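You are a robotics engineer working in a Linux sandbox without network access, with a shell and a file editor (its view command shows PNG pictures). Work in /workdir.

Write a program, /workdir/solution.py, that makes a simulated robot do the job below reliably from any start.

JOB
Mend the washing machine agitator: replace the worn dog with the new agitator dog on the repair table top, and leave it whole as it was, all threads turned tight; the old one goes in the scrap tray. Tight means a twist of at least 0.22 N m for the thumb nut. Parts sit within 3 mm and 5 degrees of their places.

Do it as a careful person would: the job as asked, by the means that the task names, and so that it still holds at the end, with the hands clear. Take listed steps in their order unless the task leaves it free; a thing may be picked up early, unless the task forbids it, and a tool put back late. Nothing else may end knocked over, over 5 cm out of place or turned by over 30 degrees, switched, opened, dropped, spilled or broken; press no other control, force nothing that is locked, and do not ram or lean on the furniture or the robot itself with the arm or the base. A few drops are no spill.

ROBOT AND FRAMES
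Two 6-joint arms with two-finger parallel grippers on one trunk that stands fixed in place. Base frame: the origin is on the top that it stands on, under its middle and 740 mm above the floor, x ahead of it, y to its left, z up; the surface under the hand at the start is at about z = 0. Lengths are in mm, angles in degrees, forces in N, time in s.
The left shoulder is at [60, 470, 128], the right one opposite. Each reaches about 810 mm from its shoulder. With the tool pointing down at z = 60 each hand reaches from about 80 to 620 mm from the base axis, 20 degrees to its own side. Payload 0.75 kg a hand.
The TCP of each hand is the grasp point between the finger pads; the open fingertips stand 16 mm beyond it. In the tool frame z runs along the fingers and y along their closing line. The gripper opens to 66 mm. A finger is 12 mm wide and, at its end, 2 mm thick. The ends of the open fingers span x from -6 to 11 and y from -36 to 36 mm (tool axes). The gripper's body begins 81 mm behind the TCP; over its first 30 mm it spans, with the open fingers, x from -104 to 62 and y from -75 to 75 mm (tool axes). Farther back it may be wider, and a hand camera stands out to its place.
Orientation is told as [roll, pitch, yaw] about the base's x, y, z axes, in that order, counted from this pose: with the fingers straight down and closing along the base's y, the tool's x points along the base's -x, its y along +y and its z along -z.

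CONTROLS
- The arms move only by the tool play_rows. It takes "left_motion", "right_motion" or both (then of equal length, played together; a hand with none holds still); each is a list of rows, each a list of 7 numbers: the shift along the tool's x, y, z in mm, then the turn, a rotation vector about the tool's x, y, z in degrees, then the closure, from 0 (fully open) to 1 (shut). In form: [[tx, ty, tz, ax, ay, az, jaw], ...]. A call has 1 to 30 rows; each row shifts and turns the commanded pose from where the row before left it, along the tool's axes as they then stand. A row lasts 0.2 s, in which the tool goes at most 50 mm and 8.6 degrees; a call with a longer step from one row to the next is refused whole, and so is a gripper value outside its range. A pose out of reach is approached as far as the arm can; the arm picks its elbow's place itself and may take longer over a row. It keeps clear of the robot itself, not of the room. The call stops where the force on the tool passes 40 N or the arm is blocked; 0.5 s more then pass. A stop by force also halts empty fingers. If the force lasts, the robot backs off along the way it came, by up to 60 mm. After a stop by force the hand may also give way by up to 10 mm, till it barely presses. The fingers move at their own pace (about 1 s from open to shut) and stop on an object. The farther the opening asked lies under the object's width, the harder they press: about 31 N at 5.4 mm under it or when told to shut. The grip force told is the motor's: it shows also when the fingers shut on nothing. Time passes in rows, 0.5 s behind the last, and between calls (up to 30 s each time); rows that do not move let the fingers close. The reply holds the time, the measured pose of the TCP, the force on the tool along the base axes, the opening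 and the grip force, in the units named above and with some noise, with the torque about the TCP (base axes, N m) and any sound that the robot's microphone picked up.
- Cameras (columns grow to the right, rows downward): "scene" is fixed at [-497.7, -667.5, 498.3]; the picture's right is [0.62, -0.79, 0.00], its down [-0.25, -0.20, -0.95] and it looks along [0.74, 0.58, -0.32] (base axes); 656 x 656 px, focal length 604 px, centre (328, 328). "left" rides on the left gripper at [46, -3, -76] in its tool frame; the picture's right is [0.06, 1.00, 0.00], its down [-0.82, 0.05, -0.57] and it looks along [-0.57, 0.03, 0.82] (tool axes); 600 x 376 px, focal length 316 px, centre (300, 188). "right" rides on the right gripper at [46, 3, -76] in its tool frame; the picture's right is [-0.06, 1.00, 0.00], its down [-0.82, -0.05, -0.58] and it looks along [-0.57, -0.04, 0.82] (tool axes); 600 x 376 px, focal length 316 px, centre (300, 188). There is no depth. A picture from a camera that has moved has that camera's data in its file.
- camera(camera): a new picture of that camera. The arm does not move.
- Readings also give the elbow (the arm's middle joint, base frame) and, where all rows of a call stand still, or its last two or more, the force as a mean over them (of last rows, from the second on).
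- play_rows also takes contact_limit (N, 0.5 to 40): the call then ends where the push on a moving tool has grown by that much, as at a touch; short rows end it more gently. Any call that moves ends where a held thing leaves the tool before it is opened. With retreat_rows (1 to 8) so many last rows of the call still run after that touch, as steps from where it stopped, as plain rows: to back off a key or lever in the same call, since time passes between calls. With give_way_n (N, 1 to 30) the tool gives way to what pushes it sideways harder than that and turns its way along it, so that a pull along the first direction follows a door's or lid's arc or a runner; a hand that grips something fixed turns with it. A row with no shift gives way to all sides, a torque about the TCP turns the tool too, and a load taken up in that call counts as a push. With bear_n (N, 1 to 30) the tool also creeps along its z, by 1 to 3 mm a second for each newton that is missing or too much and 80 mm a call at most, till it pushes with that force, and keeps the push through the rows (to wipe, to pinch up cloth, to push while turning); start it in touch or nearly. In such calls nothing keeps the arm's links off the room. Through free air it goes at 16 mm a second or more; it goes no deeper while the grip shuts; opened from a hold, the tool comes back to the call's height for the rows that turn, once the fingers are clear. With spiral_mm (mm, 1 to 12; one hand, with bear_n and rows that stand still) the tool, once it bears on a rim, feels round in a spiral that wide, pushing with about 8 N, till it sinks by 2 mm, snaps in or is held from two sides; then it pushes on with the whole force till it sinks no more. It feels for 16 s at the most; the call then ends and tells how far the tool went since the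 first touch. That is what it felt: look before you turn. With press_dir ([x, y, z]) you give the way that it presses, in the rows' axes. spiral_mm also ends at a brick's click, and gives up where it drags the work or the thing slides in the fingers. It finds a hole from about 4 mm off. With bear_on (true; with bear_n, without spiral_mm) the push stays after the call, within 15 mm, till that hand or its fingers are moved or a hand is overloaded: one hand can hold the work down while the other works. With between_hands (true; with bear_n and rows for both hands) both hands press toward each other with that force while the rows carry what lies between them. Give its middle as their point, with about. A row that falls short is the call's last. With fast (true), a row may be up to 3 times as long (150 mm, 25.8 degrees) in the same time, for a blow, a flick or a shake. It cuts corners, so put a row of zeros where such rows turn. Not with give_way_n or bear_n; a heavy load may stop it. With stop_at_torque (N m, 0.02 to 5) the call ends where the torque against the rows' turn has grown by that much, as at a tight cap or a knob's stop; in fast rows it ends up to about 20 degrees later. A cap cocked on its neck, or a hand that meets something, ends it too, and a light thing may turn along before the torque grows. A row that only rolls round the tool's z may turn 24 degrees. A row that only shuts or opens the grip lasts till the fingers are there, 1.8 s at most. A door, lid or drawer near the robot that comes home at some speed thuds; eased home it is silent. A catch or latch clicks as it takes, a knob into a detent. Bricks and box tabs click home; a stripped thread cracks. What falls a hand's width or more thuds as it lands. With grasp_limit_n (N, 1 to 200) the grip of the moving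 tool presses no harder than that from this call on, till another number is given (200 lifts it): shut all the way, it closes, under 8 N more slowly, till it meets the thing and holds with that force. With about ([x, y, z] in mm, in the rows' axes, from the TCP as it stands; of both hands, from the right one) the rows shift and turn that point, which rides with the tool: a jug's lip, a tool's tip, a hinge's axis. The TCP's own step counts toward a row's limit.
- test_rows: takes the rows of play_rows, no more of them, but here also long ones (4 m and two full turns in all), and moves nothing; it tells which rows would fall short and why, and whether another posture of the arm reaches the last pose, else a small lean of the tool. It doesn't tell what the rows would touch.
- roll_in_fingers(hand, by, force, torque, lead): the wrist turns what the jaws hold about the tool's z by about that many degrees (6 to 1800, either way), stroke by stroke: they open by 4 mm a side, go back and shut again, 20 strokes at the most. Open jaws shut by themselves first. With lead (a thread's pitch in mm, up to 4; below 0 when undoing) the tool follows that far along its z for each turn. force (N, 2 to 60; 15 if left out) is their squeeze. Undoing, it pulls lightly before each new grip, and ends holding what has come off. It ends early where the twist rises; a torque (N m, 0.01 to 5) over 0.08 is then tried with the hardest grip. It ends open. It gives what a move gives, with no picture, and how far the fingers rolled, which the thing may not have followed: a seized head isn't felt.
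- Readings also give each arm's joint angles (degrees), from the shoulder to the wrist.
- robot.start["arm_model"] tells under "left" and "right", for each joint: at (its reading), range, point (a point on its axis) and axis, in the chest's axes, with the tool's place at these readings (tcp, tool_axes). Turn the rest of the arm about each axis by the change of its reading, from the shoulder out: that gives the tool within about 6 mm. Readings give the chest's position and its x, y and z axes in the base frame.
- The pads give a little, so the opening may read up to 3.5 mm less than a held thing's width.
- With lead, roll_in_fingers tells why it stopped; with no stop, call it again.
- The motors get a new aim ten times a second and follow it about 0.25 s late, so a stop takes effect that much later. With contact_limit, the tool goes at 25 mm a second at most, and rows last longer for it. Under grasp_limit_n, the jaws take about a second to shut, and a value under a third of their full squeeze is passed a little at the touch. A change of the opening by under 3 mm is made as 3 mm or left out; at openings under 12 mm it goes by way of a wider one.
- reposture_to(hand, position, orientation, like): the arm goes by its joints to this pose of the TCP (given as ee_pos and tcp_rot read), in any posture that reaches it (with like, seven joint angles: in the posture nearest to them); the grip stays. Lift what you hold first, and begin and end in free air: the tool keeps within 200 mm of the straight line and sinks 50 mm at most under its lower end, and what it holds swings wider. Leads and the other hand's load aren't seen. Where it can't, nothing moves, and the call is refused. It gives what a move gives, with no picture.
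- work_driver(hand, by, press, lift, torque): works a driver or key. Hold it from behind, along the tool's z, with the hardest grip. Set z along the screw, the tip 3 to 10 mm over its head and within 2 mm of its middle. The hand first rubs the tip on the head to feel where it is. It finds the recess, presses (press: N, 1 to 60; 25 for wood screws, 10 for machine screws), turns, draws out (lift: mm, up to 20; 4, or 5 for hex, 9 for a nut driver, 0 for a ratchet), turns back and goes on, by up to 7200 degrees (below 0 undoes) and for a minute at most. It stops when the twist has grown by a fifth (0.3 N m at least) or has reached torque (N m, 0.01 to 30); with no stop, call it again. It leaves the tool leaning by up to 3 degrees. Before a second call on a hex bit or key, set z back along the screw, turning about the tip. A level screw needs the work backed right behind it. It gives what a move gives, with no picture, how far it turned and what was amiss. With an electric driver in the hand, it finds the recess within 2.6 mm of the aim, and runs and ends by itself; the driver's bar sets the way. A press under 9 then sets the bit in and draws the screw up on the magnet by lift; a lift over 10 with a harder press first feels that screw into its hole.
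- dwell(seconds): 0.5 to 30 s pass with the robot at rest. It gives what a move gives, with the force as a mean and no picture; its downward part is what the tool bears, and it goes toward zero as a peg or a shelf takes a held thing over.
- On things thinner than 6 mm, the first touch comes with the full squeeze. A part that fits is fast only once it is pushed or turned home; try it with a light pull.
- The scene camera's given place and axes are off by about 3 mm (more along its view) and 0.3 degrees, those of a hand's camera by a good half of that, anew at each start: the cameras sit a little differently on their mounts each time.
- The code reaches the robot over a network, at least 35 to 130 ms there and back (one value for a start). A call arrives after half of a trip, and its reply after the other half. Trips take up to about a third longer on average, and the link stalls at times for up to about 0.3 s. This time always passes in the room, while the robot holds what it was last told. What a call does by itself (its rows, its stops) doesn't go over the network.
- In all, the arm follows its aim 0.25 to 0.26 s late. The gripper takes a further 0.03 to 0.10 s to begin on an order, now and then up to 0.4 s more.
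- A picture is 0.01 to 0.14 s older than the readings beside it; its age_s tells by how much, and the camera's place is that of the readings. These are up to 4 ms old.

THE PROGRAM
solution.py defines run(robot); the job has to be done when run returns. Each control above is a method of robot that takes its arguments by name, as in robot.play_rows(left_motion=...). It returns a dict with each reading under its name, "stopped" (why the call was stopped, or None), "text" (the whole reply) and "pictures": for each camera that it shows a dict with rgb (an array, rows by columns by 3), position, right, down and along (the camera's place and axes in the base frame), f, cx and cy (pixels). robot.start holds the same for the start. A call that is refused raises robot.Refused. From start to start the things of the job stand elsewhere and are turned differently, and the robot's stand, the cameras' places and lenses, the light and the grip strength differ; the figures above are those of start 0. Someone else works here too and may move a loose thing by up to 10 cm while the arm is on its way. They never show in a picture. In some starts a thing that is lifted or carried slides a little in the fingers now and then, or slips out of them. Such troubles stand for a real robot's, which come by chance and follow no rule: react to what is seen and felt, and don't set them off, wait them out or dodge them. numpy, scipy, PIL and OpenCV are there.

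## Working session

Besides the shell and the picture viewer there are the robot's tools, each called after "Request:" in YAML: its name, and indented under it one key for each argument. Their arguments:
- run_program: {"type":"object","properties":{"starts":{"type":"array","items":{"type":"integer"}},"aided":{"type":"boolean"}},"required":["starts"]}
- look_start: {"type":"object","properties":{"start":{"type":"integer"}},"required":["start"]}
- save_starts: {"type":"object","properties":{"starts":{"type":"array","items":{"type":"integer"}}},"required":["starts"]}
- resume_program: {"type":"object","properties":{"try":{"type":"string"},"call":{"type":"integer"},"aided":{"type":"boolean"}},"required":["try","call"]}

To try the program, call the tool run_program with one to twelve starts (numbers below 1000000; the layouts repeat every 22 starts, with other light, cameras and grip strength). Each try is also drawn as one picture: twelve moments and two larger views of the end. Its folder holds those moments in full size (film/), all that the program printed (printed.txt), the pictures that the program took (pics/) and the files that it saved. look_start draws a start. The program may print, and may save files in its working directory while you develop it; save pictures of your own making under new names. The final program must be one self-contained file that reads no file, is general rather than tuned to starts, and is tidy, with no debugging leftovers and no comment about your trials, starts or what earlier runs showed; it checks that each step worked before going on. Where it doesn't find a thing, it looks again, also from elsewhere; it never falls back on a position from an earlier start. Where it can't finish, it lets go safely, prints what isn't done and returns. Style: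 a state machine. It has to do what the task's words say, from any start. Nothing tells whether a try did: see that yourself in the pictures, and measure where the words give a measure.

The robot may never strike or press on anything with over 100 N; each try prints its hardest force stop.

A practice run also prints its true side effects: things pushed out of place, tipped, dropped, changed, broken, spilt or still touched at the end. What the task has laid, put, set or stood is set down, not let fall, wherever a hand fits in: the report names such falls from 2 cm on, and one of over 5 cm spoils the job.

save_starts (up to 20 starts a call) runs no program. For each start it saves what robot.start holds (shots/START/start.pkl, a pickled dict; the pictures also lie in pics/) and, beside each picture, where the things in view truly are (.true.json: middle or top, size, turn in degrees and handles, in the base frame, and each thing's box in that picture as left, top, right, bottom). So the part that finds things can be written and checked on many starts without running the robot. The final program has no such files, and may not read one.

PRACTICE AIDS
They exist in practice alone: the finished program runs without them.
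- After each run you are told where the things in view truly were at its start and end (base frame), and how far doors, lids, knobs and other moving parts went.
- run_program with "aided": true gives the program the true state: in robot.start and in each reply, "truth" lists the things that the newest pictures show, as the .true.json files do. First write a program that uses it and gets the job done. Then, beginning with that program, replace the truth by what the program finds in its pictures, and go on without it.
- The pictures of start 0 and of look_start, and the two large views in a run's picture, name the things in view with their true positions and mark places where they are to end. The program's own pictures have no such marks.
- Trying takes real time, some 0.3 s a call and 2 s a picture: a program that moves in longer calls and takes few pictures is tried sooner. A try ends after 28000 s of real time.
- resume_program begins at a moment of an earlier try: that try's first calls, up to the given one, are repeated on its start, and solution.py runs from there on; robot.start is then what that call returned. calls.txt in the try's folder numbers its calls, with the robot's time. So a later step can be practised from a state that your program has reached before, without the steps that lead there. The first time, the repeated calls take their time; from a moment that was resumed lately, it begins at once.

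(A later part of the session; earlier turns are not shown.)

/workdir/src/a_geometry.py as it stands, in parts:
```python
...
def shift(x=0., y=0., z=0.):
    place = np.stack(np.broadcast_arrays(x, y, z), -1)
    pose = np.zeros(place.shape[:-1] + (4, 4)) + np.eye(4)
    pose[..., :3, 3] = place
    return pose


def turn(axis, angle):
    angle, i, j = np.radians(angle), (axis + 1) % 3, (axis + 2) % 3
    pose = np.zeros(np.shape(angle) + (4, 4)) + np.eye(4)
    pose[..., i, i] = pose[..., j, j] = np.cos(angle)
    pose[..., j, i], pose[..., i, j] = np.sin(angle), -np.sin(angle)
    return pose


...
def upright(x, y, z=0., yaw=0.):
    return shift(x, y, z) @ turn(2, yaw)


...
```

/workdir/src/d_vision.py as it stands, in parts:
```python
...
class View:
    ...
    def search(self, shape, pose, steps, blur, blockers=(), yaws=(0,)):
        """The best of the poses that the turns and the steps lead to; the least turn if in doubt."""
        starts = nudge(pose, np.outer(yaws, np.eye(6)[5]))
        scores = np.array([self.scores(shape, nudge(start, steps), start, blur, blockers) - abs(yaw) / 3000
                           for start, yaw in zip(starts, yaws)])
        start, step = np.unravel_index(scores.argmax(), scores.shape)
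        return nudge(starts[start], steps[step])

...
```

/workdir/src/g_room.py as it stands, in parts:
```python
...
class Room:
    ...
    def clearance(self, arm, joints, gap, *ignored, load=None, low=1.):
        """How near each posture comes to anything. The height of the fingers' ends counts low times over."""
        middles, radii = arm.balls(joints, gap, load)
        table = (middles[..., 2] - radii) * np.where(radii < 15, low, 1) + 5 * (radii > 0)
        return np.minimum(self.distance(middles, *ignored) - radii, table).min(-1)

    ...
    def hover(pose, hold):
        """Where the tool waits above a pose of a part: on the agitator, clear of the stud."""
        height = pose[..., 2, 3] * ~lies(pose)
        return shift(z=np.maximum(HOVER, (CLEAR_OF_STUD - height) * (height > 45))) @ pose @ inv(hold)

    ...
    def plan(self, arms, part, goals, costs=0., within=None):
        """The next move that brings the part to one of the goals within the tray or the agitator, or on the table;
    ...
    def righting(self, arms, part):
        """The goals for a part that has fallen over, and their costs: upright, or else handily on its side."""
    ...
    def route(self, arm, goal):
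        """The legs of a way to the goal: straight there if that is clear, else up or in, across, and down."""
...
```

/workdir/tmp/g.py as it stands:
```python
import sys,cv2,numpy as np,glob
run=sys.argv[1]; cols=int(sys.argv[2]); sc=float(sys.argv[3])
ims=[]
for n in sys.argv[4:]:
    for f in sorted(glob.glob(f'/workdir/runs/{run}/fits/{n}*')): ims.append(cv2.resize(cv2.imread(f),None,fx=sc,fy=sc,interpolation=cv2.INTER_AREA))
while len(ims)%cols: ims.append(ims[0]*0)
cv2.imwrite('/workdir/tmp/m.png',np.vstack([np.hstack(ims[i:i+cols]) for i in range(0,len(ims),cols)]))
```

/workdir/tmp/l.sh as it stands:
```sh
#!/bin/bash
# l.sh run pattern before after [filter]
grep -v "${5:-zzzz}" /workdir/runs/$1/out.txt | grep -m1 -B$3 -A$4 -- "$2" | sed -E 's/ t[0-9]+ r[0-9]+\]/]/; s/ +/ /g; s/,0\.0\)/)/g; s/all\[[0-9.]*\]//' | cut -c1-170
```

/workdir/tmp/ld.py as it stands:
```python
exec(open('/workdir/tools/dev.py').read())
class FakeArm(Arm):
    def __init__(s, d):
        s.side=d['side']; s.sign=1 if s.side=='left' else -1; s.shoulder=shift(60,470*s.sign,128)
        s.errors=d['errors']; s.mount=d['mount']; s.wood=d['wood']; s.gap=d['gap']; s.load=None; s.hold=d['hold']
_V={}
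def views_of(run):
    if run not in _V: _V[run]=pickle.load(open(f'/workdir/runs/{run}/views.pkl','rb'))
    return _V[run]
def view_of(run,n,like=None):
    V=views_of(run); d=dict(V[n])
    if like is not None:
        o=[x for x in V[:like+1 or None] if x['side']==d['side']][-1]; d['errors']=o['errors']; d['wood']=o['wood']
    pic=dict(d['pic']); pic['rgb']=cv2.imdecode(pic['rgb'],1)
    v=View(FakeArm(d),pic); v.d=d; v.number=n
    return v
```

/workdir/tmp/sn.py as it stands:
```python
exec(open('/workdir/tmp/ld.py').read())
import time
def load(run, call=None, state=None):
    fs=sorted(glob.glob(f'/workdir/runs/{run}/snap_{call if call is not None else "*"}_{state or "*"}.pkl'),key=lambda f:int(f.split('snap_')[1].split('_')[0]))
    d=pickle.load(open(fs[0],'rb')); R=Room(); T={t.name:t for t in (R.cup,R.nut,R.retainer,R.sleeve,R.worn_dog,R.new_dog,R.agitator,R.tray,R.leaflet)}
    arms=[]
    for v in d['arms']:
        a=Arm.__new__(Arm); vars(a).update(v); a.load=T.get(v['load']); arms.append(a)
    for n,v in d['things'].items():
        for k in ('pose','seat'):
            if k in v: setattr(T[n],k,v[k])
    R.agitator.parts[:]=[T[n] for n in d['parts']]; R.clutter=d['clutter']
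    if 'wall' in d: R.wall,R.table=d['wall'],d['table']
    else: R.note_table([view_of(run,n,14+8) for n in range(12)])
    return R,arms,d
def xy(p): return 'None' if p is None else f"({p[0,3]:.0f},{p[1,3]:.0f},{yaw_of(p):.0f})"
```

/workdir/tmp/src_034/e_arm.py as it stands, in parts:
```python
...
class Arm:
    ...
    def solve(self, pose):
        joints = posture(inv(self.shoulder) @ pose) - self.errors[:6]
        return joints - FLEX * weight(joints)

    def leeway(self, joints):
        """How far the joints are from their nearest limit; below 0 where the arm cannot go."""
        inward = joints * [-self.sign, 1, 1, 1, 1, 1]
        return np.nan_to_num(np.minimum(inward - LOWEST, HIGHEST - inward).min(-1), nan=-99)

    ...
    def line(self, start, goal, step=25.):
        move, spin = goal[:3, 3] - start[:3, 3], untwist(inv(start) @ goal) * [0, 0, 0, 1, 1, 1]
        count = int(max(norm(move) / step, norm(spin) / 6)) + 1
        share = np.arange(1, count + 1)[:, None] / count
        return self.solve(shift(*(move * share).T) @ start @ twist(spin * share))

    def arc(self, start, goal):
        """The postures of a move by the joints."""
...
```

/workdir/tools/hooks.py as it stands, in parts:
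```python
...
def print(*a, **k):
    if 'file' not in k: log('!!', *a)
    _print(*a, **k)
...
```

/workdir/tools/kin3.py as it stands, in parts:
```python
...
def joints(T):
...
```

Request:
run_program:
  starts: [2,15,19,20,9,6,7,3,12,13,16,1]
  aided: true

```text
start 2: the program ran to its end; ended at 463 s after 287 calls; force stops 0; side effects: none; picture: runs/035_start2/film.png
truly, at the start (base frame, mm): agitator base middle [86.0, -255.0, 105.0], turned -90.0 degrees; thrust ring middle [86.0, -255.0, 57.0], turned -90.0 degrees; agitator dog middle [237.0, -472.0, 11.0], turned 92.0 degrees; auger sleeve middle [86.0, -255.0, 108.0], turned -90.0 degrees; retainer plate middle [86.0, -255.0, 166.0], turned -90.0 degrees; softener cup middle [86.0, -255.0, 198.0], turned -90.0 degrees; scrap top [129.0, 3.0, 4.0], turned -93.0 degrees; leaflet middle [395.0, -541.0, 133.0], turned -80.0 degrees; washer parts box middle [480.0, 320.0, 40.0], turned -78.0 degrees
truly, at the end (base frame, mm): agitator base middle [184.0, -257.0, 105.0], turned -92.0 degrees; thrust ring middle [184.0, -258.0, 58.0], turned -92.0 degrees; dog carrier middle [183.0, -257.0, 113.0], turned -91.0 degrees; agitator dog middle [184.0, -230.0, 123.0], turned 89.0 degrees; agitator dog middle [237.0, -472.0, 11.0], turned 92.0 degrees; auger sleeve middle [506.0, -232.0, 48.0], turned 45.0 degrees; retainer plate middle [291.0, -48.0, 10.0], turned -96.0 degrees; thumb nut middle [197.0, -593.0, 9.0], turned -102.0 degrees; softener cup middle [442.0, -43.0, 37.0], turned 146.0 degrees; worn dog middle [155.0, -257.0, 123.0], turned 179.0 degrees; scrap top [129.0, 3.0, 4.0], turned -93.0 degrees; scrap tray middle [129.0, 3.0, 11.0], turned -93.0 degrees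; leaflet middle [395.0, -541.0, 133.0], turned -80.0 degrees; washer parts box middle [480.0, 320.0, 40.0], turned -78.0 degrees
While trying to unscrew the nut: the nut has left the fingers.
While trying to take off the sleeve: the sleeve has left the fingers.
While trying to take off the sleeve: there is no clear way for the right arm.
While trying to take off the sleeve: there is no clear way for the right arm.
While trying to take off the sleeve: there is no clear way for the right arm.
While trying to take off the sleeve: there is no clear way for the right arm.
While trying to take off the sleeve: there is no clear way for the right arm.
Not done: take off the sleeve; put the worn dog in the scrap tray; set in the new dog; put on the sleeve; put on the retainer; screw the nut tight; press on the cup; slide the agitator back.

start 15: the program ran to its end; ended at 203 s after 90 calls; force stops 0; side effects: none; picture: runs/035_start15/film.png
truly, at the start (base frame, mm): agitator base middle [216.0, -103.0, 105.0], turned -117.0 degrees; thrust ring middle [216.0, -103.0, 57.0], turned -117.0 degrees; agitator dog middle [240.0, -401.0, 11.0], turned 45.0 degrees; auger sleeve middle [216.0, -103.0, 108.0], turned -117.0 degrees; retainer plate middle [216.0, -103.0, 166.0], turned -117.0 degrees; softener cup middle [216.0, -103.0, 198.0], turned -117.0 degrees; scrap top [166.0, 227.0, 4.0], turned -113.0 degrees; leaflet middle [390.0, -488.0, 133.0], turned -95.0 degrees; washer parts box middle [530.0, 420.0, 40.0], turned -78.0 degrees; scrap tray middle [166.0, 227.0, 11.0], turned -113.0 degrees
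truly, at the end (base frame, mm): agitator base middle [216.0, -103.0, 105.0], turned -117.0 degrees; thrust ring middle [216.0, -103.0, 57.0], turned -117.0 degrees; auger sleeve middle [216.0, -103.0, 108.0], turned -117.0 degrees; retainer plate middle [216.0, -103.0, 166.0], turned -117.0 degrees; thumb nut middle [216.0, -103.0, 185.0], turned -117.0 degrees; softener cup middle [-32.0, -206.0, 37.0], turned -145.0 degrees; scrap top [166.0, 227.0, 4.0], turned -113.0 degrees; leaflet middle [390.0, -488.0, 133.0], turned -95.0 degrees; washer parts box middle [530.0, 420.0, 40.0], turned -78.0 degrees; scrap tray middle [166.0, 227.0, 11.0], turned -113.0 degrees
While trying to take off the cup: the cup has left the fingers.
While trying to take off the cup: there is no clear way for the right arm.
While trying to take off the cup: there is no clear way for the right arm.
While trying to take off the cup: there is no clear way for the right arm.
While trying to take off the cup: there is no clear way for the right arm.
While trying to take off the cup: there is no clear way for the right arm.
Not done: take off the cup; slide the agitator to where a hand can work on it; unscrew the nut; take off the retainer; take off the sleeve; put the worn dog in the scrap tray; set in the new dog; put on the sleeve; put on the retainer; screw the nut tight; press on the cup; slide the agitator back.

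start 19: the program ran to its end; ended at 457 s after 270 calls; force stops 0; side effects: none; picture: runs/035_start19/film.png
truly, at the start (base frame, mm): agitator base middle [194.0, -45.0, 105.0], turned -94.0 degrees; thrust ring middle [194.0, -45.0, 57.0], turned -94.0 degrees; agitator dog middle [209.0, -341.0, 11.0], turned 10.0 degrees; auger sleeve middle [194.0, -45.0, 108.0], turned -94.0 degrees; retainer plate middle [194.0, -45.0, 166.0], turned -94.0 degrees; softener cup middle [194.0, -45.0, 198.0], turned -94.0 degrees; scrap top [154.0, 279.0, 4.0], turned -119.0 degrees; leaflet middle [482.0, -334.0, 133.0], turned -102.0 degrees; washer parts box middle [530.0, 420.0, 40.0], turned -78.0 degrees; scrap tray middle [154.0, 279.0, 11.0], turned -119.0 degrees
truly, at the end (base frame, mm): 
While trying to unscrew the nut: the nut has left the fingers.
While trying to unscrew the nut: there is no clear way for the right arm.
While trying to unscrew the nut: there is no clear way for the right arm.
While trying to unscrew the nut: there is no clear way for the right arm.
While trying to unscrew the nut: there is no clear way for the right arm.
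While trying to unscrew the nut: there is no clear way for the right arm.
Not done: unscrew the nut; take off the retainer; take off the sleeve; put the worn dog in the scrap tray; set in the new dog; put on the sleeve; put on the retainer; screw the nut tight; press on the cup; slide the agitator back.

start 20: the program ran to its end; ended at 660 s after 423 calls; force stops 0; side effects: none; picture: runs/035_start20/film.png
truly, at the start (base frame, mm): agitator base middle [152.0, 211.0, 105.0], turned -109.0 degrees; thrust ring middle [152.0, 211.0, 57.0], turned -109.0 degrees; agitator dog middle [279.0, -5.0, 11.0], turned -3.0 degrees; auger sleeve middle [152.0, 211.0, 108.0], turned -109.0 degrees; retainer plate middle [152.0, 211.0, 166.0], turned -109.0 degrees; softener cup middle [152.0, 211.0, 198.0], turned -109.0 degrees; scrap top [264.0, 472.0, 4.0], turned -110.0 degrees; scrap tray middle [264.0, 472.0, 11.0], turned -110.0 degrees; leaflet middle [446.0, 10.0, 133.0], turned -80.0 degrees
truly, at the end (base frame, mm): agitator base middle [190.0, 249.0, 105.0], turned -108.0 degrees; thrust ring middle [190.0, 249.0, 58.0], turned -108.0 degrees; dog carrier middle [190.0, 249.0, 113.0], turned -108.0 degrees; agitator dog middle [181.0, 223.0, 123.0], turned -108.0 degrees; agitator dog middle [216.0, 241.0, 123.0], turned -18.0 degrees; agitator dog middle [198.0, 276.0, 123.0], turned 72.0 degrees; agitator dog middle [279.0, -5.0, 11.0], turned -3.0 degrees; auger sleeve middle [415.0, 345.0, 48.0], turned -47.0 degrees; retainer plate middle [468.0, 517.0, 10.0], turned -108.0 degrees; thumb nut middle [343.0, 595.0, 9.0], turned 69.0 degrees; softener cup middle [519.0, 417.0, 37.0], turned 71.0 degrees; worn dog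 middle [262.0, -134.0, 11.0], turned 120.0 degrees; scrap top [264.0, 472.0, 4.0], turned -110.0 degrees; leaflet middle [446.0, 10.0, 133.0], turned -80.0 degrees; scrap tray middle [264.0, 472.0, 11.0], turned -110.0 degrees
While trying to put the worn dog in the scrap tray: the worn dog has left the fingers.
While trying to put the worn dog in the scrap tray: there is no clear way for the right arm.
While trying to put the worn dog in the scrap tray: there is no clear way for the right arm.
While trying to put the worn dog in the scrap tray: there is no clear way for the right arm.
While trying to put the worn dog in the scrap tray: there is no clear way for the right arm.
While trying to put the worn dog in the scrap tray: there is no clear way for the right arm.
Not done: put the worn dog in the scrap tray; set in the new dog; put on the sleeve; put on the retainer; screw the nut tight; press on the cup; slide the agitator back.

start 9: the program ran to its end; ended at 602 s after 343 calls; force stops 0; side effects: none; picture: runs/035_start9/film.png
truly, at the start (base frame, mm): agitator base middle [197.0, -115.0, 105.0], turned -95.0 degrees; thrust ring middle [197.0, -115.0, 57.0], turned -95.0 degrees; agitator dog middle [200.0, -362.0, 11.0], turned -146.0 degrees; auger sleeve middle [197.0, -115.0, 108.0], turned -95.0 degrees; retainer plate middle [197.0, -115.0, 166.0], turned -95.0 degrees; softener cup middle [197.0, -115.0, 198.0], turned -95.0 degrees; scrap top [212.0, 225.0, 4.0], turned -107.0 degrees; leaflet middle [443.0, -407.0, 133.0], turned -87.0 degrees; washer parts box middle [530.0, 420.0, 40.0], turned -78.0 degrees; scrap tray middle [212.0, 225.0, 11.0], turned -107.0 degrees
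truly, at the end (base frame, mm): agitator base middle [255.0, -98.0, 105.0], turned -93.0 degrees; thrust ring middle [256.0, -98.0, 58.0], turned -93.0 degrees; dog carrier middle [255.0, -98.0, 113.0], turned -93.0 degrees; agitator dog middle [254.0, -126.0, 123.0], turned -93.0 degrees; agitator dog middle [283.0, -99.0, 123.0], turned -3.0 degrees; agitator dog middle [256.0, -70.0, 123.0], turned 87.0 degrees; agitator dog middle [200.0, -362.0, 11.0], turned -146.0 degrees; auger sleeve middle [243.0, -599.0, 48.0], turned 148.0 degrees; retainer plate middle [465.0, -73.0, 10.0], turned -93.0 degrees; thumb nut middle [48.0, -164.0, 9.0], turned 154.0 degrees; softener cup middle [271.0, 88.0, 37.0], turned -93.0 degrees; worn dog middle [227.0, -97.0, 123.0], turned 177.0 degrees; scrap top [212.0, 225.0, 4.0], turned -107.0 degrees; leaflet middle [443.0, -407.0, 133.0], turned -87.0 degrees; scrap tray middle [212.0, 225.0, 11.0], turned -107.0 degrees
While trying to take off the cup: the cup has left the fingers.
While trying to unscrew the nut: the nut has left the fingers.
While trying to put the worn dog in the scrap tray: no hand can bring the worn dog to its place.
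While trying to put the worn dog in the scrap tray: no hand can bring the worn dog to its place.
While trying to put the worn dog in the scrap tray: no hand can bring the worn dog to its place.
While trying to put the worn dog in the scrap tray: no hand can bring the worn dog to its place.
While trying to put the worn dog in the scrap tray: no hand can bring the worn dog to its place.
While trying to put the worn dog in the scrap tray: no hand can bring the worn dog to its place.
Not done: put the worn dog in the scrap tray; set in the new dog; put on the sleeve; put on the retainer; screw the nut tight; press on the cup; slide the agitator back.

start 6: the program ran to its end; ended at 1308 s after 915 calls; force stops 0; side effects: none; picture: runs/035_start6/film.png
truly, at the start (base frame, mm): agitator base middle [249.0, 17.0, 105.0], turned -87.0 degrees; thrust ring middle [249.0, 17.0, 57.0], turned -87.0 degrees; agitator dog middle [158.0, -273.0, 11.0], turned 50.0 degrees; auger sleeve middle [249.0, 17.0, 108.0], turned -87.0 degrees; retainer plate middle [249.0, 17.0, 166.0], turned -87.0 degrees; softener cup middle [249.0, 17.0, 198.0], turned -87.0 degrees; scrap top [371.0, 261.0, 4.0], turned -129.0 degrees; leaflet middle [409.0, -355.0, 133.0], turned -90.0 degrees; scrap tray middle [371.0, 261.0, 11.0], turned -129.0 degrees
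truly, at the end (base frame, mm): agitator base middle [252.0, 18.0, 105.0], turned -85.0 degrees; thrust ring middle [252.0, 18.0, 57.0], turned -86.0 degrees; auger sleeve middle [252.0, 18.0, 108.0], turned -93.0 degrees; retainer plate middle [252.0, 18.0, 166.0], turned -86.0 degrees; softener cup middle [252.0, 18.0, 198.0], turned -85.0 degrees; worn dog middle [371.0, 263.0, 15.0], turned 141.0 degrees; scrap top [371.0, 261.0, 4.0], turned -129.0 degrees; leaflet middle [409.0, -355.0, 133.0], turned -90.0 degrees; scrap tray middle [371.0, 261.0, 11.0], turned -129.0 degrees
While trying to take off the sleeve: the sleeve has left the fingers.
While trying to take off the sleeve: no hand can bring the sleeve to its place.
While trying to set in the new dog: the new dog has left the fingers.
The agitator is mended.

start 7: the program ran to its end; ended at 204 s after 93 calls; force stops 0; side effects: none; picture: runs/035_start7/film.png
truly, at the start (base frame, mm): agitator base middle [203.0, 244.0, 105.0], turned -55.0 degrees; thrust ring middle [203.0, 244.0, 57.0], turned -55.0 degrees; agitator dog middle [212.0, -98.0, 11.0], turned 154.0 degrees; auger sleeve middle [203.0, 244.0, 108.0], turned -55.0 degrees; retainer plate middle [203.0, 244.0, 166.0], turned -55.0 degrees; softener cup middle [203.0, 244.0, 198.0], turned -55.0 degrees; scrap top [270.0, 486.0, 4.0], turned -80.0 degrees; scrap tray middle [270.0, 486.0, 11.0], turned -80.0 degrees; leaflet middle [429.0, -154.0, 133.0], turned -98.0 degrees
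truly, at the end (base frame, mm): agitator base middle [203.0, 244.0, 105.0], turned -55.0 degrees; thrust ring middle [203.0, 244.0, 57.0], turned -55.0 degrees; agitator dog middle [212.0, -98.0, 11.0], turned 154.0 degrees; auger sleeve middle [203.0, 244.0, 108.0], turned -55.0 degrees; retainer plate middle [203.0, 244.0, 166.0], turned -55.0 degrees; thumb nut middle [203.0, 244.0, 185.0], turned -55.0 degrees; softener cup middle [360.0, 174.0, 37.0], turned 12.0 degrees; scrap top [270.0, 486.0, 4.0], turned -80.0 degrees; scrap tray middle [270.0, 486.0, 11.0], turned -80.0 degrees; leaflet middle [429.0, -154.0, 133.0], turned -98.0 degrees
While trying to take off the cup: the cup has left the fingers.
While trying to take off the cup: there is no clear way for the left arm.
While trying to take off the cup: there is no clear way for the left arm.
While trying to take off the cup: there is no clear way for the left arm.
While trying to take off the cup: there is no clear way for the left arm.
While trying to take off the cup: there is no clear way for the left arm.
Not done: take off the cup; slide the agitator to where a hand can work on it; unscrew the nut; take off the retainer; take off the sleeve; put the worn dog in the scrap tray; set in the new dog; put on the sleeve; put on the retainer; screw the nut tight; press on the cup; slide the agitator back.

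start 3: the program ran to its end; ended at 943 s after 580 calls; force stops 3, the hardest at 40 N; side effects: none; picture: runs/035_start3/film.png
truly, at the start (base frame, mm): agitator base middle [103.0, 222.0, 105.0], turned -113.0 degrees; thrust ring middle [103.0, 222.0, 57.0], turned -113.0 degrees; agitator dog middle [271.0, -76.0, 11.0], turned -169.0 degrees; auger sleeve middle [103.0, 222.0, 108.0], turned -113.0 degrees; retainer plate middle [103.0, 222.0, 166.0], turned -113.0 degrees; softener cup middle [103.0, 222.0, 198.0], turned -113.0 degrees; scrap top [260.0, 537.0, 4.0], turned -111.0 degrees; leaflet middle [420.0, -197.0, 133.0], turned -97.0 degrees; scrap tray middle [260.0, 537.0, 11.0], turned -111.0 degrees
truly, at the end (base frame, mm): agitator base middle [201.0, 186.0, 105.0], turned -113.0 degrees; thrust ring middle [201.0, 187.0, 58.0], turned -113.0 degrees; dog carrier middle [201.0, 187.0, 113.0], turned -114.0 degrees; agitator dog middle [190.0, 161.0, 123.0], turned -114.0 degrees; agitator dog middle [227.0, 175.0, 123.0], turned -24.0 degrees; agitator dog middle [213.0, 212.0, 123.0], turned 66.0 degrees; agitator dog middle [225.0, -138.0, 8.0], turned -58.0 degrees; auger sleeve middle [417.0, 292.0, 48.0], turned -53.0 degrees; retainer plate middle [419.0, 491.0, 10.0], turned -52.0 degrees; thumb nut middle [403.0, 176.0, 9.0], turned 45.0 degrees; softener cup middle [521.0, 590.0, 37.0], turned 68.0 degrees; worn dog middle [257.0, 536.0, 15.0], turned -170.0 degrees; scrap top [260.0, 537.0, 4.0], turned -111.0 degrees; scrap tray middle [260.0, 537.0, 11.0], turned -111.0 degrees; leaflet middle [420.0, -197.0, 133.0], turned -97.0 degrees
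While trying to take off the cup: the cup is stuck.
While trying to unscrew the nut: the nut has left the fingers.
While trying to set in the new dog: the new dog has left the fingers.
While trying to set in the new dog: the right arm was stopped: stopped in row 3 (right hand): the force on the tool passed its limit at 40 N (the readings are from after the stop); the commanded pose is now the measured one.
While trying to set in the new dog: the right arm was stopped: stopped in row 4 (right hand): the force on the tool passed its limit at 40 N (the readings are from after the stop); the commanded pose is now the measured one.
While trying to set in the new dog: the right arm was stopped: stopped in row 4 (right hand): the force on the tool passed its limit at 40 N (the readings are from after the stop); the commanded pose is now the measured one.
While trying to set in the new dog: the new dog has moved.
While trying to set in the new dog: the new dog has moved.
Not done: set in the new dog; put on the sleeve; put on the retainer; screw the nut tight; press on the cup; slide the agitator back.

start 12: the program ran to its end; ended at 1247 s after 851 calls; force stops 0; side effects: none; picture: runs/035_start12/film.png
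truly, at the start (base frame, mm): agitator base middle [195.0, 7.0, 105.0], turned -106.0 degrees; thrust ring middle [195.0, 7.0, 57.0], turned -106.0 degrees; agitator dog middle [235.0, -280.0, 11.0], turned 149.0 degrees; auger sleeve middle [195.0, 7.0, 108.0], turned -106.0 degrees; retainer plate middle [195.0, 7.0, 166.0], turned -106.0 degrees; softener cup middle [195.0, 7.0, 198.0], turned -106.0 degrees; scrap top [313.0, 289.0, 4.0], turned -83.0 degrees; scrap tray middle [313.0, 289.0, 11.0], turned -83.0 degrees; leaflet middle [448.0, -371.0, 133.0], turned -91.0 degrees
truly, at the end (base frame, mm): agitator base middle [197.0, 6.0, 105.0], turned -107.0 degrees; thrust ring middle [197.0, 6.0, 57.0], turned -107.0 degrees; auger sleeve middle [196.0, 6.0, 108.0], turned 106.0 degrees; retainer plate middle [197.0, 6.0, 166.0], turned -108.0 degrees; softener cup middle [197.0, 6.0, 198.0], turned -97.0 degrees; leaflet middle [448.0, -371.0, 133.0], turned -91.0 degrees; scrap tray middle [314.0, 289.0, 11.0], turned -83.0 degrees
While trying to take off the cup: the cup has left the fingers.
While trying to take off the sleeve: the sleeve has left the fingers.
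While trying to take off the sleeve: no hand can bring the sleeve to its place.
The agitator is mended.

start 13: the program ran to its end; ended at 1175 s after 795 calls; force stops 0; side effects: none; picture: runs/035_start13/film.png
truly, at the start (base frame, mm): agitator base middle [131.0, -220.0, 105.0], turned -118.0 degrees; thrust ring middle [131.0, -220.0, 57.0], turned -118.0 degrees; agitator dog middle [240.0, -414.0, 11.0], turned -165.0 degrees; auger sleeve middle [131.0, -220.0, 108.0], turned -118.0 degrees; retainer plate middle [131.0, -220.0, 166.0], turned -118.0 degrees; softener cup middle [131.0, -220.0, 198.0], turned -118.0 degrees; scrap top [251.0, 28.0, 4.0], turned -64.0 degrees; leaflet middle [412.0, -406.0, 133.0], turned -85.0 degrees; washer parts box middle [530.0, 320.0, 40.0], turned -78.0 degrees
truly, at the end (base frame, mm): agitator base middle [131.0, -221.0, 105.0], turned -120.0 degrees; thrust ring middle [130.0, -221.0, 57.0], turned -121.0 degrees; auger sleeve middle [130.0, -221.0, 108.0], turned -120.0 degrees; retainer plate middle [131.0, -222.0, 165.0], turned -133.0 degrees; softener cup middle [131.0, -221.0, 198.0], turned -118.0 degrees; worn dog middle [262.0, 7.0, 15.0], turned -154.0 degrees; scrap top [251.0, 28.0, 4.0], turned -64.0 degrees; leaflet middle [412.0, -406.0, 133.0], turned -85.0 degrees; washer parts box middle [530.0, 320.0, 40.0], turned -78.0 degrees
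While trying to take off the retainer: the retainer has left the fingers.
While trying to put the worn dog in the scrap tray: the worn dog has left the fingers.
The agitator is mended.

start 16: the program ran to its end; ended at 478 s after 289 calls; force stops 0; side effects: none; picture: runs/035_start16/film.png
truly, at the start (base frame, mm): agitator base middle [150.0, 235.0, 105.0], turned -68.0 degrees; thrust ring middle [150.0, 235.0, 57.0], turned -68.0 degrees; agitator dog middle [176.0, -31.0, 11.0], turned 168.0 degrees; auger sleeve middle [150.0, 235.0, 108.0], turned -68.0 degrees; retainer plate middle [150.0, 235.0, 166.0], turned -68.0 degrees; softener cup middle [150.0, 235.0, 198.0], turned -68.0 degrees; scrap top [288.0, 500.0, 4.0], turned -128.0 degrees; scrap tray middle [288.0, 500.0, 11.0], turned -128.0 degrees; leaflet middle [392.0, -224.0, 133.0], turned -75.0 degrees
truly, at the end (base frame, mm): agitator base middle [204.0, 218.0, 105.0], turned -68.0 degrees; thrust ring middle [204.0, 218.0, 58.0], turned -68.0 degrees; dog carrier middle [204.0, 218.0, 113.0], turned -68.0 degrees; agitator dog middle [214.0, 192.0, 123.0], turned -68.0 degrees; agitator dog middle [230.0, 228.0, 123.0], turned 22.0 degrees; agitator dog middle [194.0, 244.0, 123.0], turned 112.0 degrees; agitator dog middle [176.0, -31.0, 11.0], turned 168.0 degrees; auger sleeve middle [377.0, 41.0, 48.0], turned 1.0 degrees; retainer plate middle [494.0, 418.0, 10.0], turned 111.0 degrees; thumb nut middle [196.0, 597.0, 9.0], turned 103.0 degrees; softener cup middle [443.0, 513.0, 37.0], turned -24.0 degrees; worn dog middle [178.0, 207.0, 123.0], turned -158.0 degrees; scrap top [288.0, 500.0, 4.0], turned -128.0 degrees; scrap tray middle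 [288.0, 500.0, 11.0], turned -128.0 degrees; leaflet middle [392.0, -224.0, 133.0], turned -75.0 degrees
While trying to take off the cup: the cup has left the fingers.
While trying to take off the sleeve: the sleeve has left the fingers.
While trying to take off the sleeve: there is no clear way for the left arm.
While trying to take off the sleeve: there is no clear way for the left arm.
While trying to take off the sleeve: there is no clear way for the left arm.
While trying to take off the sleeve: there is no clear way for the left arm.
While trying to take off the sleeve: there is no clear way for the left arm.
Not done: take off the sleeve; put the worn dog in the scrap tray; set in the new dog; put on the sleeve; put on the retainer; screw the nut tight; press on the cup; slide the agitator back.

start 1: the program ran to its end; ended at 1061 s after 444 calls; force stops 0; side effects: ag nut on the floor; picture: runs/035_start1/film.png
truly, at the start (base frame, mm): agitator base middle [142.0, 231.0, 105.0], turned -90.0 degrees; thrust ring middle [142.0, 231.0, 57.0], turned -90.0 degrees; auger sleeve middle [142.0, 231.0, 108.0], turned -90.0 degrees; retainer plate middle [142.0, 231.0, 166.0], turned -90.0 degrees; softener cup middle [142.0, 231.0, 198.0], turned -90.0 degrees; scrap top [253.0, 484.0, 4.0], turned -64.0 degrees; scrap tray middle [253.0, 484.0, 11.0], turned -64.0 degrees; leaflet middle [411.0, -129.0, 133.0], turned -75.0 degrees
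truly, at the end (base frame, mm): agitator base middle [203.0, 224.0, 105.0], turned -90.0 degrees; thrust ring middle [203.0, 224.0, 58.0], turned -90.0 degrees; auger sleeve middle [203.0, 224.0, 108.0], turned -90.0 degrees; retainer plate middle [203.0, 224.0, 166.0], turned -90.0 degrees; thumb nut middle [-20.0, -769.0, -731.0], turned -17.0 degrees; softener cup middle [520.0, 466.0, 37.0], turned 30.0 degrees; scrap top [253.0, 484.0, 4.0], turned -64.0 degrees; scrap tray middle [253.0, 484.0, 11.0], turned -64.0 degrees
While trying to unscrew the nut: the nut has left the fingers.
While trying to unscrew the nut: the nut cannot be found.
While trying to unscrew the nut: the nut cannot be found.
While trying to unscrew the nut: the left arm was stopped: out of reach.
While trying to unscrew the nut: the nut cannot be found.
While trying to unscrew the nut: the nut cannot be found.
Not done: unscrew the nut; take off the retainer; take off the sleeve; put the worn dog in the scrap tray; set in the new dog; put on the sleeve; put on the retainer; screw the nut tight; press on the cup; slide the agitator back.
```

```bash
cd /workdir; for s in 2 15 7 16; do echo == $s; tmp/l.sh 035_start$s "no clear way" 6 0; done; for s in 19 20; do echo == $s; tmp/l.sh 035_start$s "no clear way" 14 0 "settle"; done
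```

```text
== 2
[274] !! While trying to take off the sleeve: the sleeve has left the fingers.
[274] recover 
[275] grip 66.0 -> 65.9 (260.0,470.7,360.3|-0.0,0.4)
[276] grip 12.0 -> 12.2 (374.3,-163.0,104.6|148.2,85.1)
[277] grip 66.0 -> 65.9 (374.3,-163.0,104.3|148.4,85.0)
[277] locate sleeve
[277] !! While trying to take off the sleeve: there is no clear way for the right arm.
== 15
[77] !! While trying to take off the cup: the cup has left the fingers.
[77] recover 
[78] grip 66.0 -> 65.9 (258.5,471.0,359.4|0.2,0.1)
[79] grip 12.0 -> 11.9 (73.8,-248.5,78.9|-27.6,84.9)
[80] grip 66.0 -> 65.9 (73.9,-248.5,78.9|-27.6,84.9)
[80] locate cup
[80] !! While trying to take off the cup: there is no clear way for the right arm.
== 7
[80] !! While trying to take off the cup: the cup has left the fingers.
[80] recover 
[81] grip 12.0 -> 12.1 (436.7,258.4,80.6|49.0,85.3)
[82] grip 66.0 -> 65.7 (436.7,258.4,80.6|48.9,85.3)
[83] grip 66.0 -> 66.0 (257.9,-470.2,360.8|-0.1,0.3)
[83] locate cup
[83] !! While trying to take off the cup: there is no clear way for the left arm.
== 16
[276] !! While trying to take off the sleeve: the sleeve has left the fingers.
[276] recover 
[277] grip 12.0 -> 12.0 (420.1,204.6,103.1|73.0,84.6)
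[278] grip 66.0 -> 66.0 (420.0,204.4,103.0|73.0,84.6)
[279] grip 66.0 -> 66.0 (260.5,-469.5,360.1|0.1,0.2)
[279] locate sleeve
[279] !! While trying to take off the sleeve: there is no clear way for the left arm.
== 19
[236] pull 10.0 -> True F -3.5 (301.9,-419.3,24.0|77.0,42.8)
[239] behold nut change [ 1.05 0.96 -0.8 0.09 0.6 -0. ] hold [10.64 0.96 17.87] (295.8,-438.5,47.2|76.9,89.6) T(300,-421,32|-8,90) #50 e0.53 c0.67 
[239] set_down right (265.0,-405.0,0.0|120.0)
[241] fly right (268.9,-409.7,54.9|120.1,47.6) -> miss [ 0.1 -1.31 0.4 ] q [ -12. 7. 132. 31. 79. -149.]
[242] behold nut change [ 1.47 0.38 1.53 -1.08 -0.23 0.05] hold [12.11 1.35 19.4 ] (264.7,-406.5,33.3|119.9,1.2) T(266,-410,36|-45,179) #51 e0.53 c0.59 
[252] lower (268.9,-409.8,7.1|119.3,47.4) 3.0 -> 13.0 at (269.2,-410.5,20.0|118.9,47.0) F 11.3
[252] release right
[254] grip 48.0 -> 47.7 (269.3,-410.5,20.1|118.8,47.0)
[256] sight nut (265.3,-405.8,-2.1|119.6) 14.0 1.0 -> True (269.2,-410.7,0.1|119.6) #52 e0.74 c0.70 
[256] locate nut
[257] fly right (252.8,-421.9,152.6|20.0) -> miss [1.31 0.48 1.49] q [ 15. -28. 131. -2. 78. -4.]
[258] sight nut (269.2,-410.7,0.1|119.6) 20.5 1.0 -> True (266.0,-409.6,22.8|-37.5,1.1) #53 e0.86 c0.99 all[0.73, 0.39, 0.56, 0.44, 0.5, 0.45, 0.47, 0.49, 0.38, 0.85, 0.8
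[258] approach nut 
[259] grip 48.0 -> 47.7 (254.0,-421.3,154.1|20.2,0.3)
[259] !! While trying to unscrew the nut: there is no clear way for the right arm.
== 20
[390] pull 25.0 -> True F -3.4 (269.5,-144.7,24.6|-60.5,40.4)
[393] behold worn dog change [ 1.44 -0. -1.5 0.19 0.38 0.5 ] hold [10.01 0.04 26.94] (258.0,-122.7,39.1|-60.8,87.8) T(261,-135,34|41,90) #75 e0.86 c0.35 
[393] set_down right (265.0,-135.0,0.0|120.0)
[394] fly right (271.6,-146.3,60.6|120.5,47.4) -> miss [0.2 1.19 0.62] q [ 35. 14. 120. 58. 60. -122.]
[395] behold worn dog change [ 1.33 -0.19 -2.51 0.06 2.48 -0.72] hold [11.34 -0.16 24.43] (266.8,-136.0,36.4|120.2,2.5) T(263,-136,39|120,177) #76 e0.82 c0.06 
[405] lower (270.7,-144.8,9.4|120.0,49.9) 3.0 -> 12.2 at (271.1,-143.5,21.6|119.8,50.3) F 7.2
[405] release right
[407] grip 32.0 -> 31.9 (271.6,-143.4,21.2|119.8,50.2)
[409] sight worn dog (265.4,-133.5,-2.7|119.7) 14.0 1.0 -> True (276.4,-154.5,2.7|-156.4) T(262,-134,0|120,180) #77 e0.61 c0.22 all[0.48, 0.61]
[409] locate worn dog
[410] fly right (269.9,-170.6,148.3|60.0) -> miss [ 1.16 -2.49 -1.78] q [ 55. 3. 102. -1. 76. -4.]
[411] sight worn dog (276.4,-154.5,2.7|-156.4) 18.0 1.0 -> True (264.9,-131.7,18.1|-61.3,0.4) T(262,-134,0|120,180) #78 e0.80 c0.54 all[0.61, 0.53, 0.62, 0.41, 0.48, 0.55
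[411] approach worn dog 
[412] grip 32.0 -> 31.9 (270.9,-172.8,146.9|60.0,0.1)
[412] !! While trying to put the worn dog in the scrap tray: there is no clear way for the right arm.
```

```bash
cd /workdir && ls runs/035_start20 runs/035_start19 | grep snap | tr '\n' ' '; cat > tmp/r1.py <<'E'
exec(open('/workdir/tmp/sn.py').read())
def case(run,state,name,pose,side,q):
    R,arms,d=load(run,None,state); R.lane=d['lane']; part=getattr(R,name); arm=[a for a in arms if a.side==side][0]
    if part in R.agitator.parts: R.agitator.parts.remove(part)
    part.pose=pose; arm.joints=np.array(q,float); arm.gap=part.opening; arm.load=None
    m=R.plan(arms,part,*R.righting(arms,part)); goal=R.hover(part.pose,m.hold); a=m.arm
    print(a.side,'goal',goal[:3,3],'q',a.solve(goal).round(),'from',a.joints.round(),'clear',R.clearance(a,a.solve(goal)[None],a.gap),R.clearance(a,a.joints[None],a.gap))
    path=a.arc(a.pose,goal); print('arc lee',a.leeway(path).min(),R.clearance(a,path,a.gap).round())
    for h in (160,270):
        l=a.line(shift(z=h-goal[2,3])@goal,goal); print(h,'line lee',a.leeway(l).round(),R.clearance(a,l,a.gap).round())
    try: print(len(R.route(a,goal)))
    except Failure as e: print(e)
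    return R,arms
case('035_start20','DOG_OUT','worn_dog',upright(264.9,-131.7,18.1,-61.3)@turn(0,180)@turn(2,180),'right',[55,3,102,-1,76,-4])
case('035_start19','NUT_OFF','nut',upright(266,-409.6,22.8,-37.5)@turn(1,180),'right',[15,-28,131,-2,78,-4])
E
python3 tmp/r1.py
```

```text
snap_0_CALIBRATE.pkl snap_124_NUT_OFF.pkl snap_45_SURVEY.pkl snap_54_CUP_OFF.pkl snap_89_SLIDE_OUT.pkl snap_0_CALIBRATE.pkl snap_120_NUT_OFF.pkl snap_224_RETAINER_OFF.pkl snap_257_SLEEVE_OFF.pkl snap_292_DOG_OUT.pkl snap_45_SURVEY.pkl snap_54_CUP_OFF.pkl snap_87_SLIDE_OUT.pkl right goal [ 268.21 -137.75   53.79] q [  35.   15.  121.   63.   60. -125.] from [ 55.   3. 102.  -1.  76.  -4.] clear [-2.06] [-22.83]
arc lee 21.241776729131573 [-18. -15. -17. -18. -18. -18. -17. -17. -21. -25. -27. -26. -22. -16.  -8.  -2.]
160 line lee [40. 40. 40. 39. 37.] [-2. -2. -2. -2. -2.]
270 line lee [40. 40. 40. 40. 40. 40. 40. 39. 37.] [-2. -2. -2. -2. -2. -2. -2. -2. -2.]
there is no clear way for the right arm
right goal [ 265.1  -416.44   53.79] q [ -27.   -3.  149.   49.   68. -144.] from [ 15. -28. 131.  -2.  78.  -4.] clear [-5.45] [-51.52]
arc lee 15.782165215521786 [-47. -38. -28. -22. -16. -13. -14. -14. -18. -22. -20. -22. -22. -19. -13.  -5.]
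160 line lee [23. 21. 19. 17. 16.] [-5. -5. -5. -5. -5.]
270 line lee [23. 27. 30. 27. 24. 22. 19. 17. 16.] [-5. -5. -5. -5. -5. -5. -5. -5. -5.]
there is no clear way for the right arm
```

```bash
cd /workdir && tmp/l.sh 035_start3 "DROP new dog" 0 62 "grip 66\|release" | cut -c1-185; echo; tmp/l.sh 035_start3 "cup is stuck" 9 0;  for s in 6 12; do tmp/l.sh 035_start$s "no hand can" 5 6; done
```

```text
[432] DROP new dog (211.7,-15.1,41.3|-62.8,58.0)
[434] !! While trying to set in the new dog: the new dog has left the fingers.
[434] recover 
[436] grip 12.0 -> 12.0 (220.9,-36.4,59.4|-63.3,56.9)
[438] locate new dog
[439] fly right (236.6,-46.6,142.6|-20.0,15.0) -> miss [ 2.24 -1.7 -0.11] q [62. 22. 78. 12. 82. 79.]
[440] sight new dog (221.3,-36.2,0.0|-62.8) 18.0 1.0 -> False (221.3,-36.2,0.0|-62.8) T(260,-114,0|-63,90) #79 e0.01 c-1.00 all[0.0, 0.0, 0.0, 0.0, 0.0, 0.0, 0.0, 0.0, 0.
[441] fly right (275.3,-117.9,142.9|140.0) -> miss [1.62 1.41 1.1 ] q [ 60. 12. 91. -3. 76. -82.]
[442] sight new dog (260.0,-112.0,0.0|-62.8) 18.0 1.0 -> True (251.8,-100.9,6.4|-59.3,89.9) T(260,-114,0|-63,90) #80 e0.89 c0.62 all[0.4, 0.42, 0.41, 0.52, 0.63, 0.66, 0.
[442] stand_up new dog
[442] approach new dog 
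[443] grip 32.0 -> 31.7 (276.4,-116.9,143.9|140.1,0.3)
[444] fly right (261.2,-116.2,57.0|120.7,1.8) -> miss [-0.77 -1.75 -0.82] q [ 61. 17. 101. -1. 62. -62.]
[445] sight new dog (251.8,-100.9,6.4|-59.3,89.9) 14.0 1.0 -> True (252.0,-100.1,5.6|-62.1,89.1) T(260,-114,0|-63,90) #81 e0.89 c0.67 all[0.89, 0.6, 0.55, 0.51]
[447] settle (260.2,-115.8,49.5|117.9,1.0) 1.5 3.0 -> [ 0.09 -1. 0.3 -0.17 0.31 0.16]
[452] lower (260.2,-115.8,21.5|117.9,1.0) 7.0 -> 1.1 at (260.0,-114.9,22.6|117.9,1.0) F 2.4
[453] sight new dog (252.0,-100.1,5.6|-62.1,89.1) 14.0 0.0 -> True (251.7,-99.5,4.0|-62.7,87.9) T(260,-114,0|-63,90) #82 e0.78 c0.64 
[455] settle (259.3,-115.2,20.2|117.3,2.2) 0.7 -> [-0.54 0.07 0.83 -0.04 0.53 -0.24]
[456] grip 0.0 -> 16.8 (258.5,-115.3,21.0|117.0,2.0)
[456] lift right
[458] pull 25.0 -> True F -3.1 (258.3,-116.5,26.5|117.1,2.3)
[461] behold new dog change [0.11 0.96 0.57 0.27 0.64 1.56] hold [-17.66 0.75 17.02] (249.5,-101.4,38.8|-64.5,87.4) T(258,-115,35|13,90) #83 e0.89 c0.60 
[461] set_down right (214.5,-125.5,9.0|-60.0,90.0)
[462] fly right (224.5,-140.3,60.8|121.6,0.7) -> miss [ 1.29 -1.6 0.4 ] q [ 64. 9. 111. -2. 58. -59.]
[463] behold new dog change [-0.08 -0.05 0.21 0.07 0.21 0.14] hold [-17.74 0.7 17.22] (215.8,-127.0,44.2|-60.2,89.7) T(226,-141,40|137,92) #84 e0.86 c0.59 
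[474] lower (224.6,-140.4,11.0|121.7,0.9) 3.0 -> 10.3 at (225.1,-139.5,21.3|121.5,1.0) F 13.2
[476] grip 32.0 -> 31.8 (225.2,-139.5,21.5|121.5,1.0)
[478] sight new dog (215.1,-124.5,4.4|-60.2,89.9) 14.0 1.0 -> True (216.6,-124.5,5.7|-57.9,89.3) T(225,-138,0|-58,90) #85 e0.91 c0.65 all[0.91, 0.56, 0.53, 0.43]
[478] locate new dog
[479] fly right (229.7,-149.2,142.9|100.0) -> miss [-0.73 1.95 -1.73] q [ 63. 3. 103. -3. 72. -38.]
[480] sight new dog (222.6,-134.2,0.0|-0.0) 18.0 1.0 -> True (216.9,-124.4,6.5|-58.8,89.8) T(225,-138,0|-58,90) #86 e0.99 c0.71 all[0.4, 0.46, 0.45, 0.45, 0.78, 0.78, 0.9
[480] approach new dog 
[481] grip 32.0 -> 31.8 (229.1,-147.4,141.4|100.3,0.1)
[482] fly right (230.7,-147.7,54.6|121.2,42.8) -> miss [0.3 0.14 1.14] q [ 42. 8. 127. 55. 51. -121.]
[483] sight new dog (216.9,-124.4,6.5|-58.8,89.8) 14.0 1.0 -> True (216.7,-123.7,6.6|-59.1,89.8) T(225,-138,0|-58,90) #87 e0.82 c0.26 all[0.82, 0.65, 0.35, 0.53]
[485] settle (230.6,-147.0,47.6|120.9,42.8) 1.5 3.0 -> [-0.83 -0.21 -0.88 -0.03 -0.13 -0.44]
[489] lower (230.6,-147.0,19.6|120.9,42.8) 7.0 -> 0.8 at (230.9,-147.6,20.5|120.9,42.8) F 2.3
[490] sight new dog (216.7,-123.7,6.6|-59.1,89.8) 14.0 0.0 -> True (211.1,-118.1,-3.0|-51.5,87.2) T(225,-138,0|-58,90) #88 e0.48 c0.30 
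[492] >> stopped in row 3 (right hand): the force on the tool passed its limit at 40 N (the readings are from after the stop); the commanded pose is now the measured one
[492] !! While trying to set in the new dog: the right arm was stopped: stopped in row 3 (right hand): the force on the tool passed its limit at 40 N (the readings are fr
[492] recover 
[494] grip 43.4 -> 43.8 (232.5,-146.3,17.5|127.9,40.3)
[496] locate agitator
[498] fly right (260.0,-470.0,360.0|-0.0) -> miss [ 0.03 0.25 -1.2 ] q [ 1. -24. 88. -3. 115. -0.]
[499] fly left (182.3,342.4,374.7|-80.0,15.0) -> miss [ 4.33 -3.56 0.71] q [-33. -33. 92. -17. 110. 44.]
[500] sight agitator (202.2,192.8,0.2|156.8) 67.0 1.0 -> True (200.2,194.6,-0.3|157.1) T(201,186,0|-113,0) #89 e0.74 c0.51 
[500] stand_up agitator
[500] locate new dog
[501] fly left (260.0,470.0,360.0|-0.0) -> miss [ 1.2 -1.25 1.46] q [ 1. -24. 87. -5. 115. 2.]
[502] fly right (229.9,-138.4,142.9|120.0) -> miss [-0.77 -2.64 -1.12] q [ 64. 4. 102. -2. 73. -57.]
[503] sight new dog (218.2,-127.0,0.0|-0.0) 18.0 1.0 -> True (216.9,-124.7,6.3|-58.0,89.5) T(225,-138,0|-58,90) #90 e1.00 c0.67 all[0.39, 0.47, 0.49, 0.39, 0.77, 0.74, 0.
[503] stand_up new dog
[503] approach new dog 
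[504] grip 32.0 -> 31.8 (230.5,-140.4,142.6|120.0,0.1)
[505] fly right (231.2,-147.7,54.6|122.0,42.5) -> miss [ 1.09 -0.29 -0.04] q [ 42. 9. 126. 53. 51. -120.]
[506] sight new dog (216.9,-124.7,6.3|-58.0,89.5) 14.0 1.0 -> True (216.6,-123.9,6.7|-58.7,89.8) T(225,-138,0|-58,90) #91 e0.88 c0.26 all[0.88, 0.54, 0.35, 0.45]
[507] settle (230.7,-147.1,47.9|121.3,42.8) 1.5 3.0 -> [-0.54 0.24 -0.38 0.25 0.08 0.03]
[511] lower (230.7,-147.1,19.9|121.3,42.8) 7.0 -> -0.1 at (231.6,-146.7,19.9|121.1,42.8) F 2.5
[512] sight new dog (216.6,-123.9,6.7|-58.7,89.8) 14.0 0.0 -> True (209.5,-116.3,-3.3|-49.3,88.5) T(225,-138,0|-58,90) #92 e0.48 c0.35 
[514] >> stopped in row 4 (right hand): the force on the tool passed its limit at 40 N (the readings are from after the stop); the commanded pose is now the measured one
[514] !! While trying to set in the new dog: the right arm was stopped: stopped in row 4 (right hand): the force on the tool passed its limit at 40 N (the readings are fr
[514] recover 
[516] grip 43.8 -> 43.8 (234.7,-144.5,17.6|130.0,41.9)

[60] settle (106.6,227.7,261.2|-150.0,15.0) 1.5 3.0 -> [ 0.31 -1.35 -0.74 0.02 0.24 -0.39]
[64] lower (106.6,227.7,233.2|-150.0,15.0) 7.0 -> 2.2 at (107.2,226.9,235.4|-150.1,14.9) F 1.8
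[65] sight agitator (104.6,226.5,0.0|0.0) 14.0 0.0 -> True (104.6,226.6,0.8|0.0) T(103,222,0|-113,0) #24 e0.80 c0.22 
[66] settle (106.6,227.8,234.0|-150.0,15.0) 0.7 -> [-0.42 0.33 0.24 0.4 0.2 -0.16]
[67] >> heard: pop
[67] grip 0.0 -> 28.5 (106.4,228.2,234.7|-150.1,15.0)
[67] lift left
[68] >> heard: snap
[75] pull 25.0 -> False F 1.4 (107.6,229.8,234.7|-150.0,14.7)
[75] !! While trying to take off the cup: the cup is stuck.
[319] fly left (260.0,470.0,360.0|-0.0) -> miss [ 0.93 -2.02 4.32] q [ 2. -24. 87. -4. 118. 2.]
[320] fly right (397.9,-112.0,296.8|-0.0,30.0) -> miss [ 0.06 0.44 -0.96] q [ 56. 16. 60. -24. 87. 52.]
[321] sight sleeve (622.0,-108.5,0.0|75.9) 43.0 1.0 -> True (647.7,-200.5,65.5|87.2,89.2) T(426,-50,0|-6,0) #58 e0.63 c0.84 all[0.22, 0.47, 0.3, 0.63, 0.31, 0.37, 0.24, 0
[321] stand_up sleeve
[321] approach sleeve 
[321] !! While trying to take off the sleeve: no hand can bring the sleeve to its place.
[321] recover 
[322] grip 66.0 -> 65.7 (260.8,468.3,364.3|-0.3,0.3)
[323] grip 66.0 -> 65.9 (398.1,-111.8,296.1|0.1,29.7)
[323] locate agitator
[324] fly right (260.0,-470.0,360.0|-0.0) -> miss [0.33 1.56 0.51] q [ 1. -24. 87. 0. 117. -1.]
[325] fly left (196.5,221.8,373.6|-80.0,15.0) -> miss [ 0.72 0.74 -0.9 ] q [-55. -18. 81. -9. 104. 24.]
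[296] sight sleeve (469.2,285.8,0.0|-156.2) 43.0 1.0 -> False (469.2,285.8,0.0|-156.2) T(586,343,0|107,0) #57 e0.42 c0.36 all[0.15, 0.24, 0.23, 0.26, 0.38, 0.24, 0.43, 0.
[297] fly left (564.2,307.2,205.0|180.0,30.0) -> miss [0.1 1.38 1.4 ] q [-22. 16. 79. 13. 58. 154.]
[298] sight sleeve (622.0,310.0,0.0|-156.2) 43.0 1.0 -> True (537.1,345.6,66.2|-2.5,88.0) T(586,343,0|107,0) #58 e0.54 c0.57 all[0.36, 0.54, 0.48, 0.46, 0.46, 0.31, 0.37,
[298] stand_up sleeve
[298] approach sleeve 
[298] !! While trying to take off the sleeve: no hand can bring the sleeve to its place.
[298] recover 
[299] grip 66.0 -> 65.5 (563.6,307.8,206.3|-179.8,30.1)
[300] grip 66.0 -> 66.1 (261.6,-467.7,361.2|0.2,0.1)
[300] locate agitator
[301] fly left (195.2,226.3,375.9|-60.0,15.0) -> miss [ 0.32 -1.14 0.11] q [-61. -18. 81. -0. 102. -1.]
[302] sight agitator (273.3,93.6,0.7|-0.0) 67.0 1.0 -> True (273.7,93.6,-0.2|-16.1) T(274,91,0|-107,0) #59 e0.78 c0.39 
```

```bash
cd /workdir && cat > tmp/slips.py <<'E'
import glob,re
for f in sorted(glob.glob('/workdir/runs/0[23]*/out.txt')):
    L=open(f).read().split('\n')
    for k,l in enumerate(L):
        m=re.search(r'to (.*): the (.*) has left the fingers',l)
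        if m and not any('DROP' in x for x in L[k-3:k]):
            ctx=[x for x in L[:k] if re.search(r'\] +(lift|set_down|insert|slide|approach|turn_nut|behold|fly|lower|pull|press_cup) ',x)][-1]
            nxt=[re.search(r'T\(.*?\)',x) for x in L[k:k+40] if re.search(rf'(sight|gauge) +{m[2]}',x)]
            print(f.split('/')[-2],m[1][:22],'|',m[2],'|',re.sub(r' +',' ',ctx.split(']',1)[1])[:70],'|',[n[0] for n in nxt if n][:1])
E
python3 tmp/slips.py; python3 tmp/g.py 035_start3 2 0.55 087 088
```

```text
030_start12 take off the cup | cup |  set_down left (415.0,450.0,0.0|120.0,0.0) | ['T(124,246,-6|-140,90)']
033_start1 take off the cup | cup |  pull 25.0 -> True F -3.4 (141.2,232.7,241.1|-119.8,15.0) | ['T(142,231,163|-85,0)']
033_start2 take off the sleeve | sleeve |  set_down right (415.0,-225.0,0.0|-0.0,0.0) | ['T(413,-220,0|-89,0)']
034_start16 take off the retainer | retainer |  set_down left (490.0,525.0,0.0|120.0,0.0) | ['T(486,457,0|30,0)']
035_start16 take off the cup | cup |  set_down left (415.0,600.0,0.0|60.0,0.0) | ['T(443,513,0|-24,0)']
035_start2 unscrew the nut | nut |  set_down right (190.0,-600.0,0.0|60.0,0.0) | ['T(197,-593,0|-102,0)']
```

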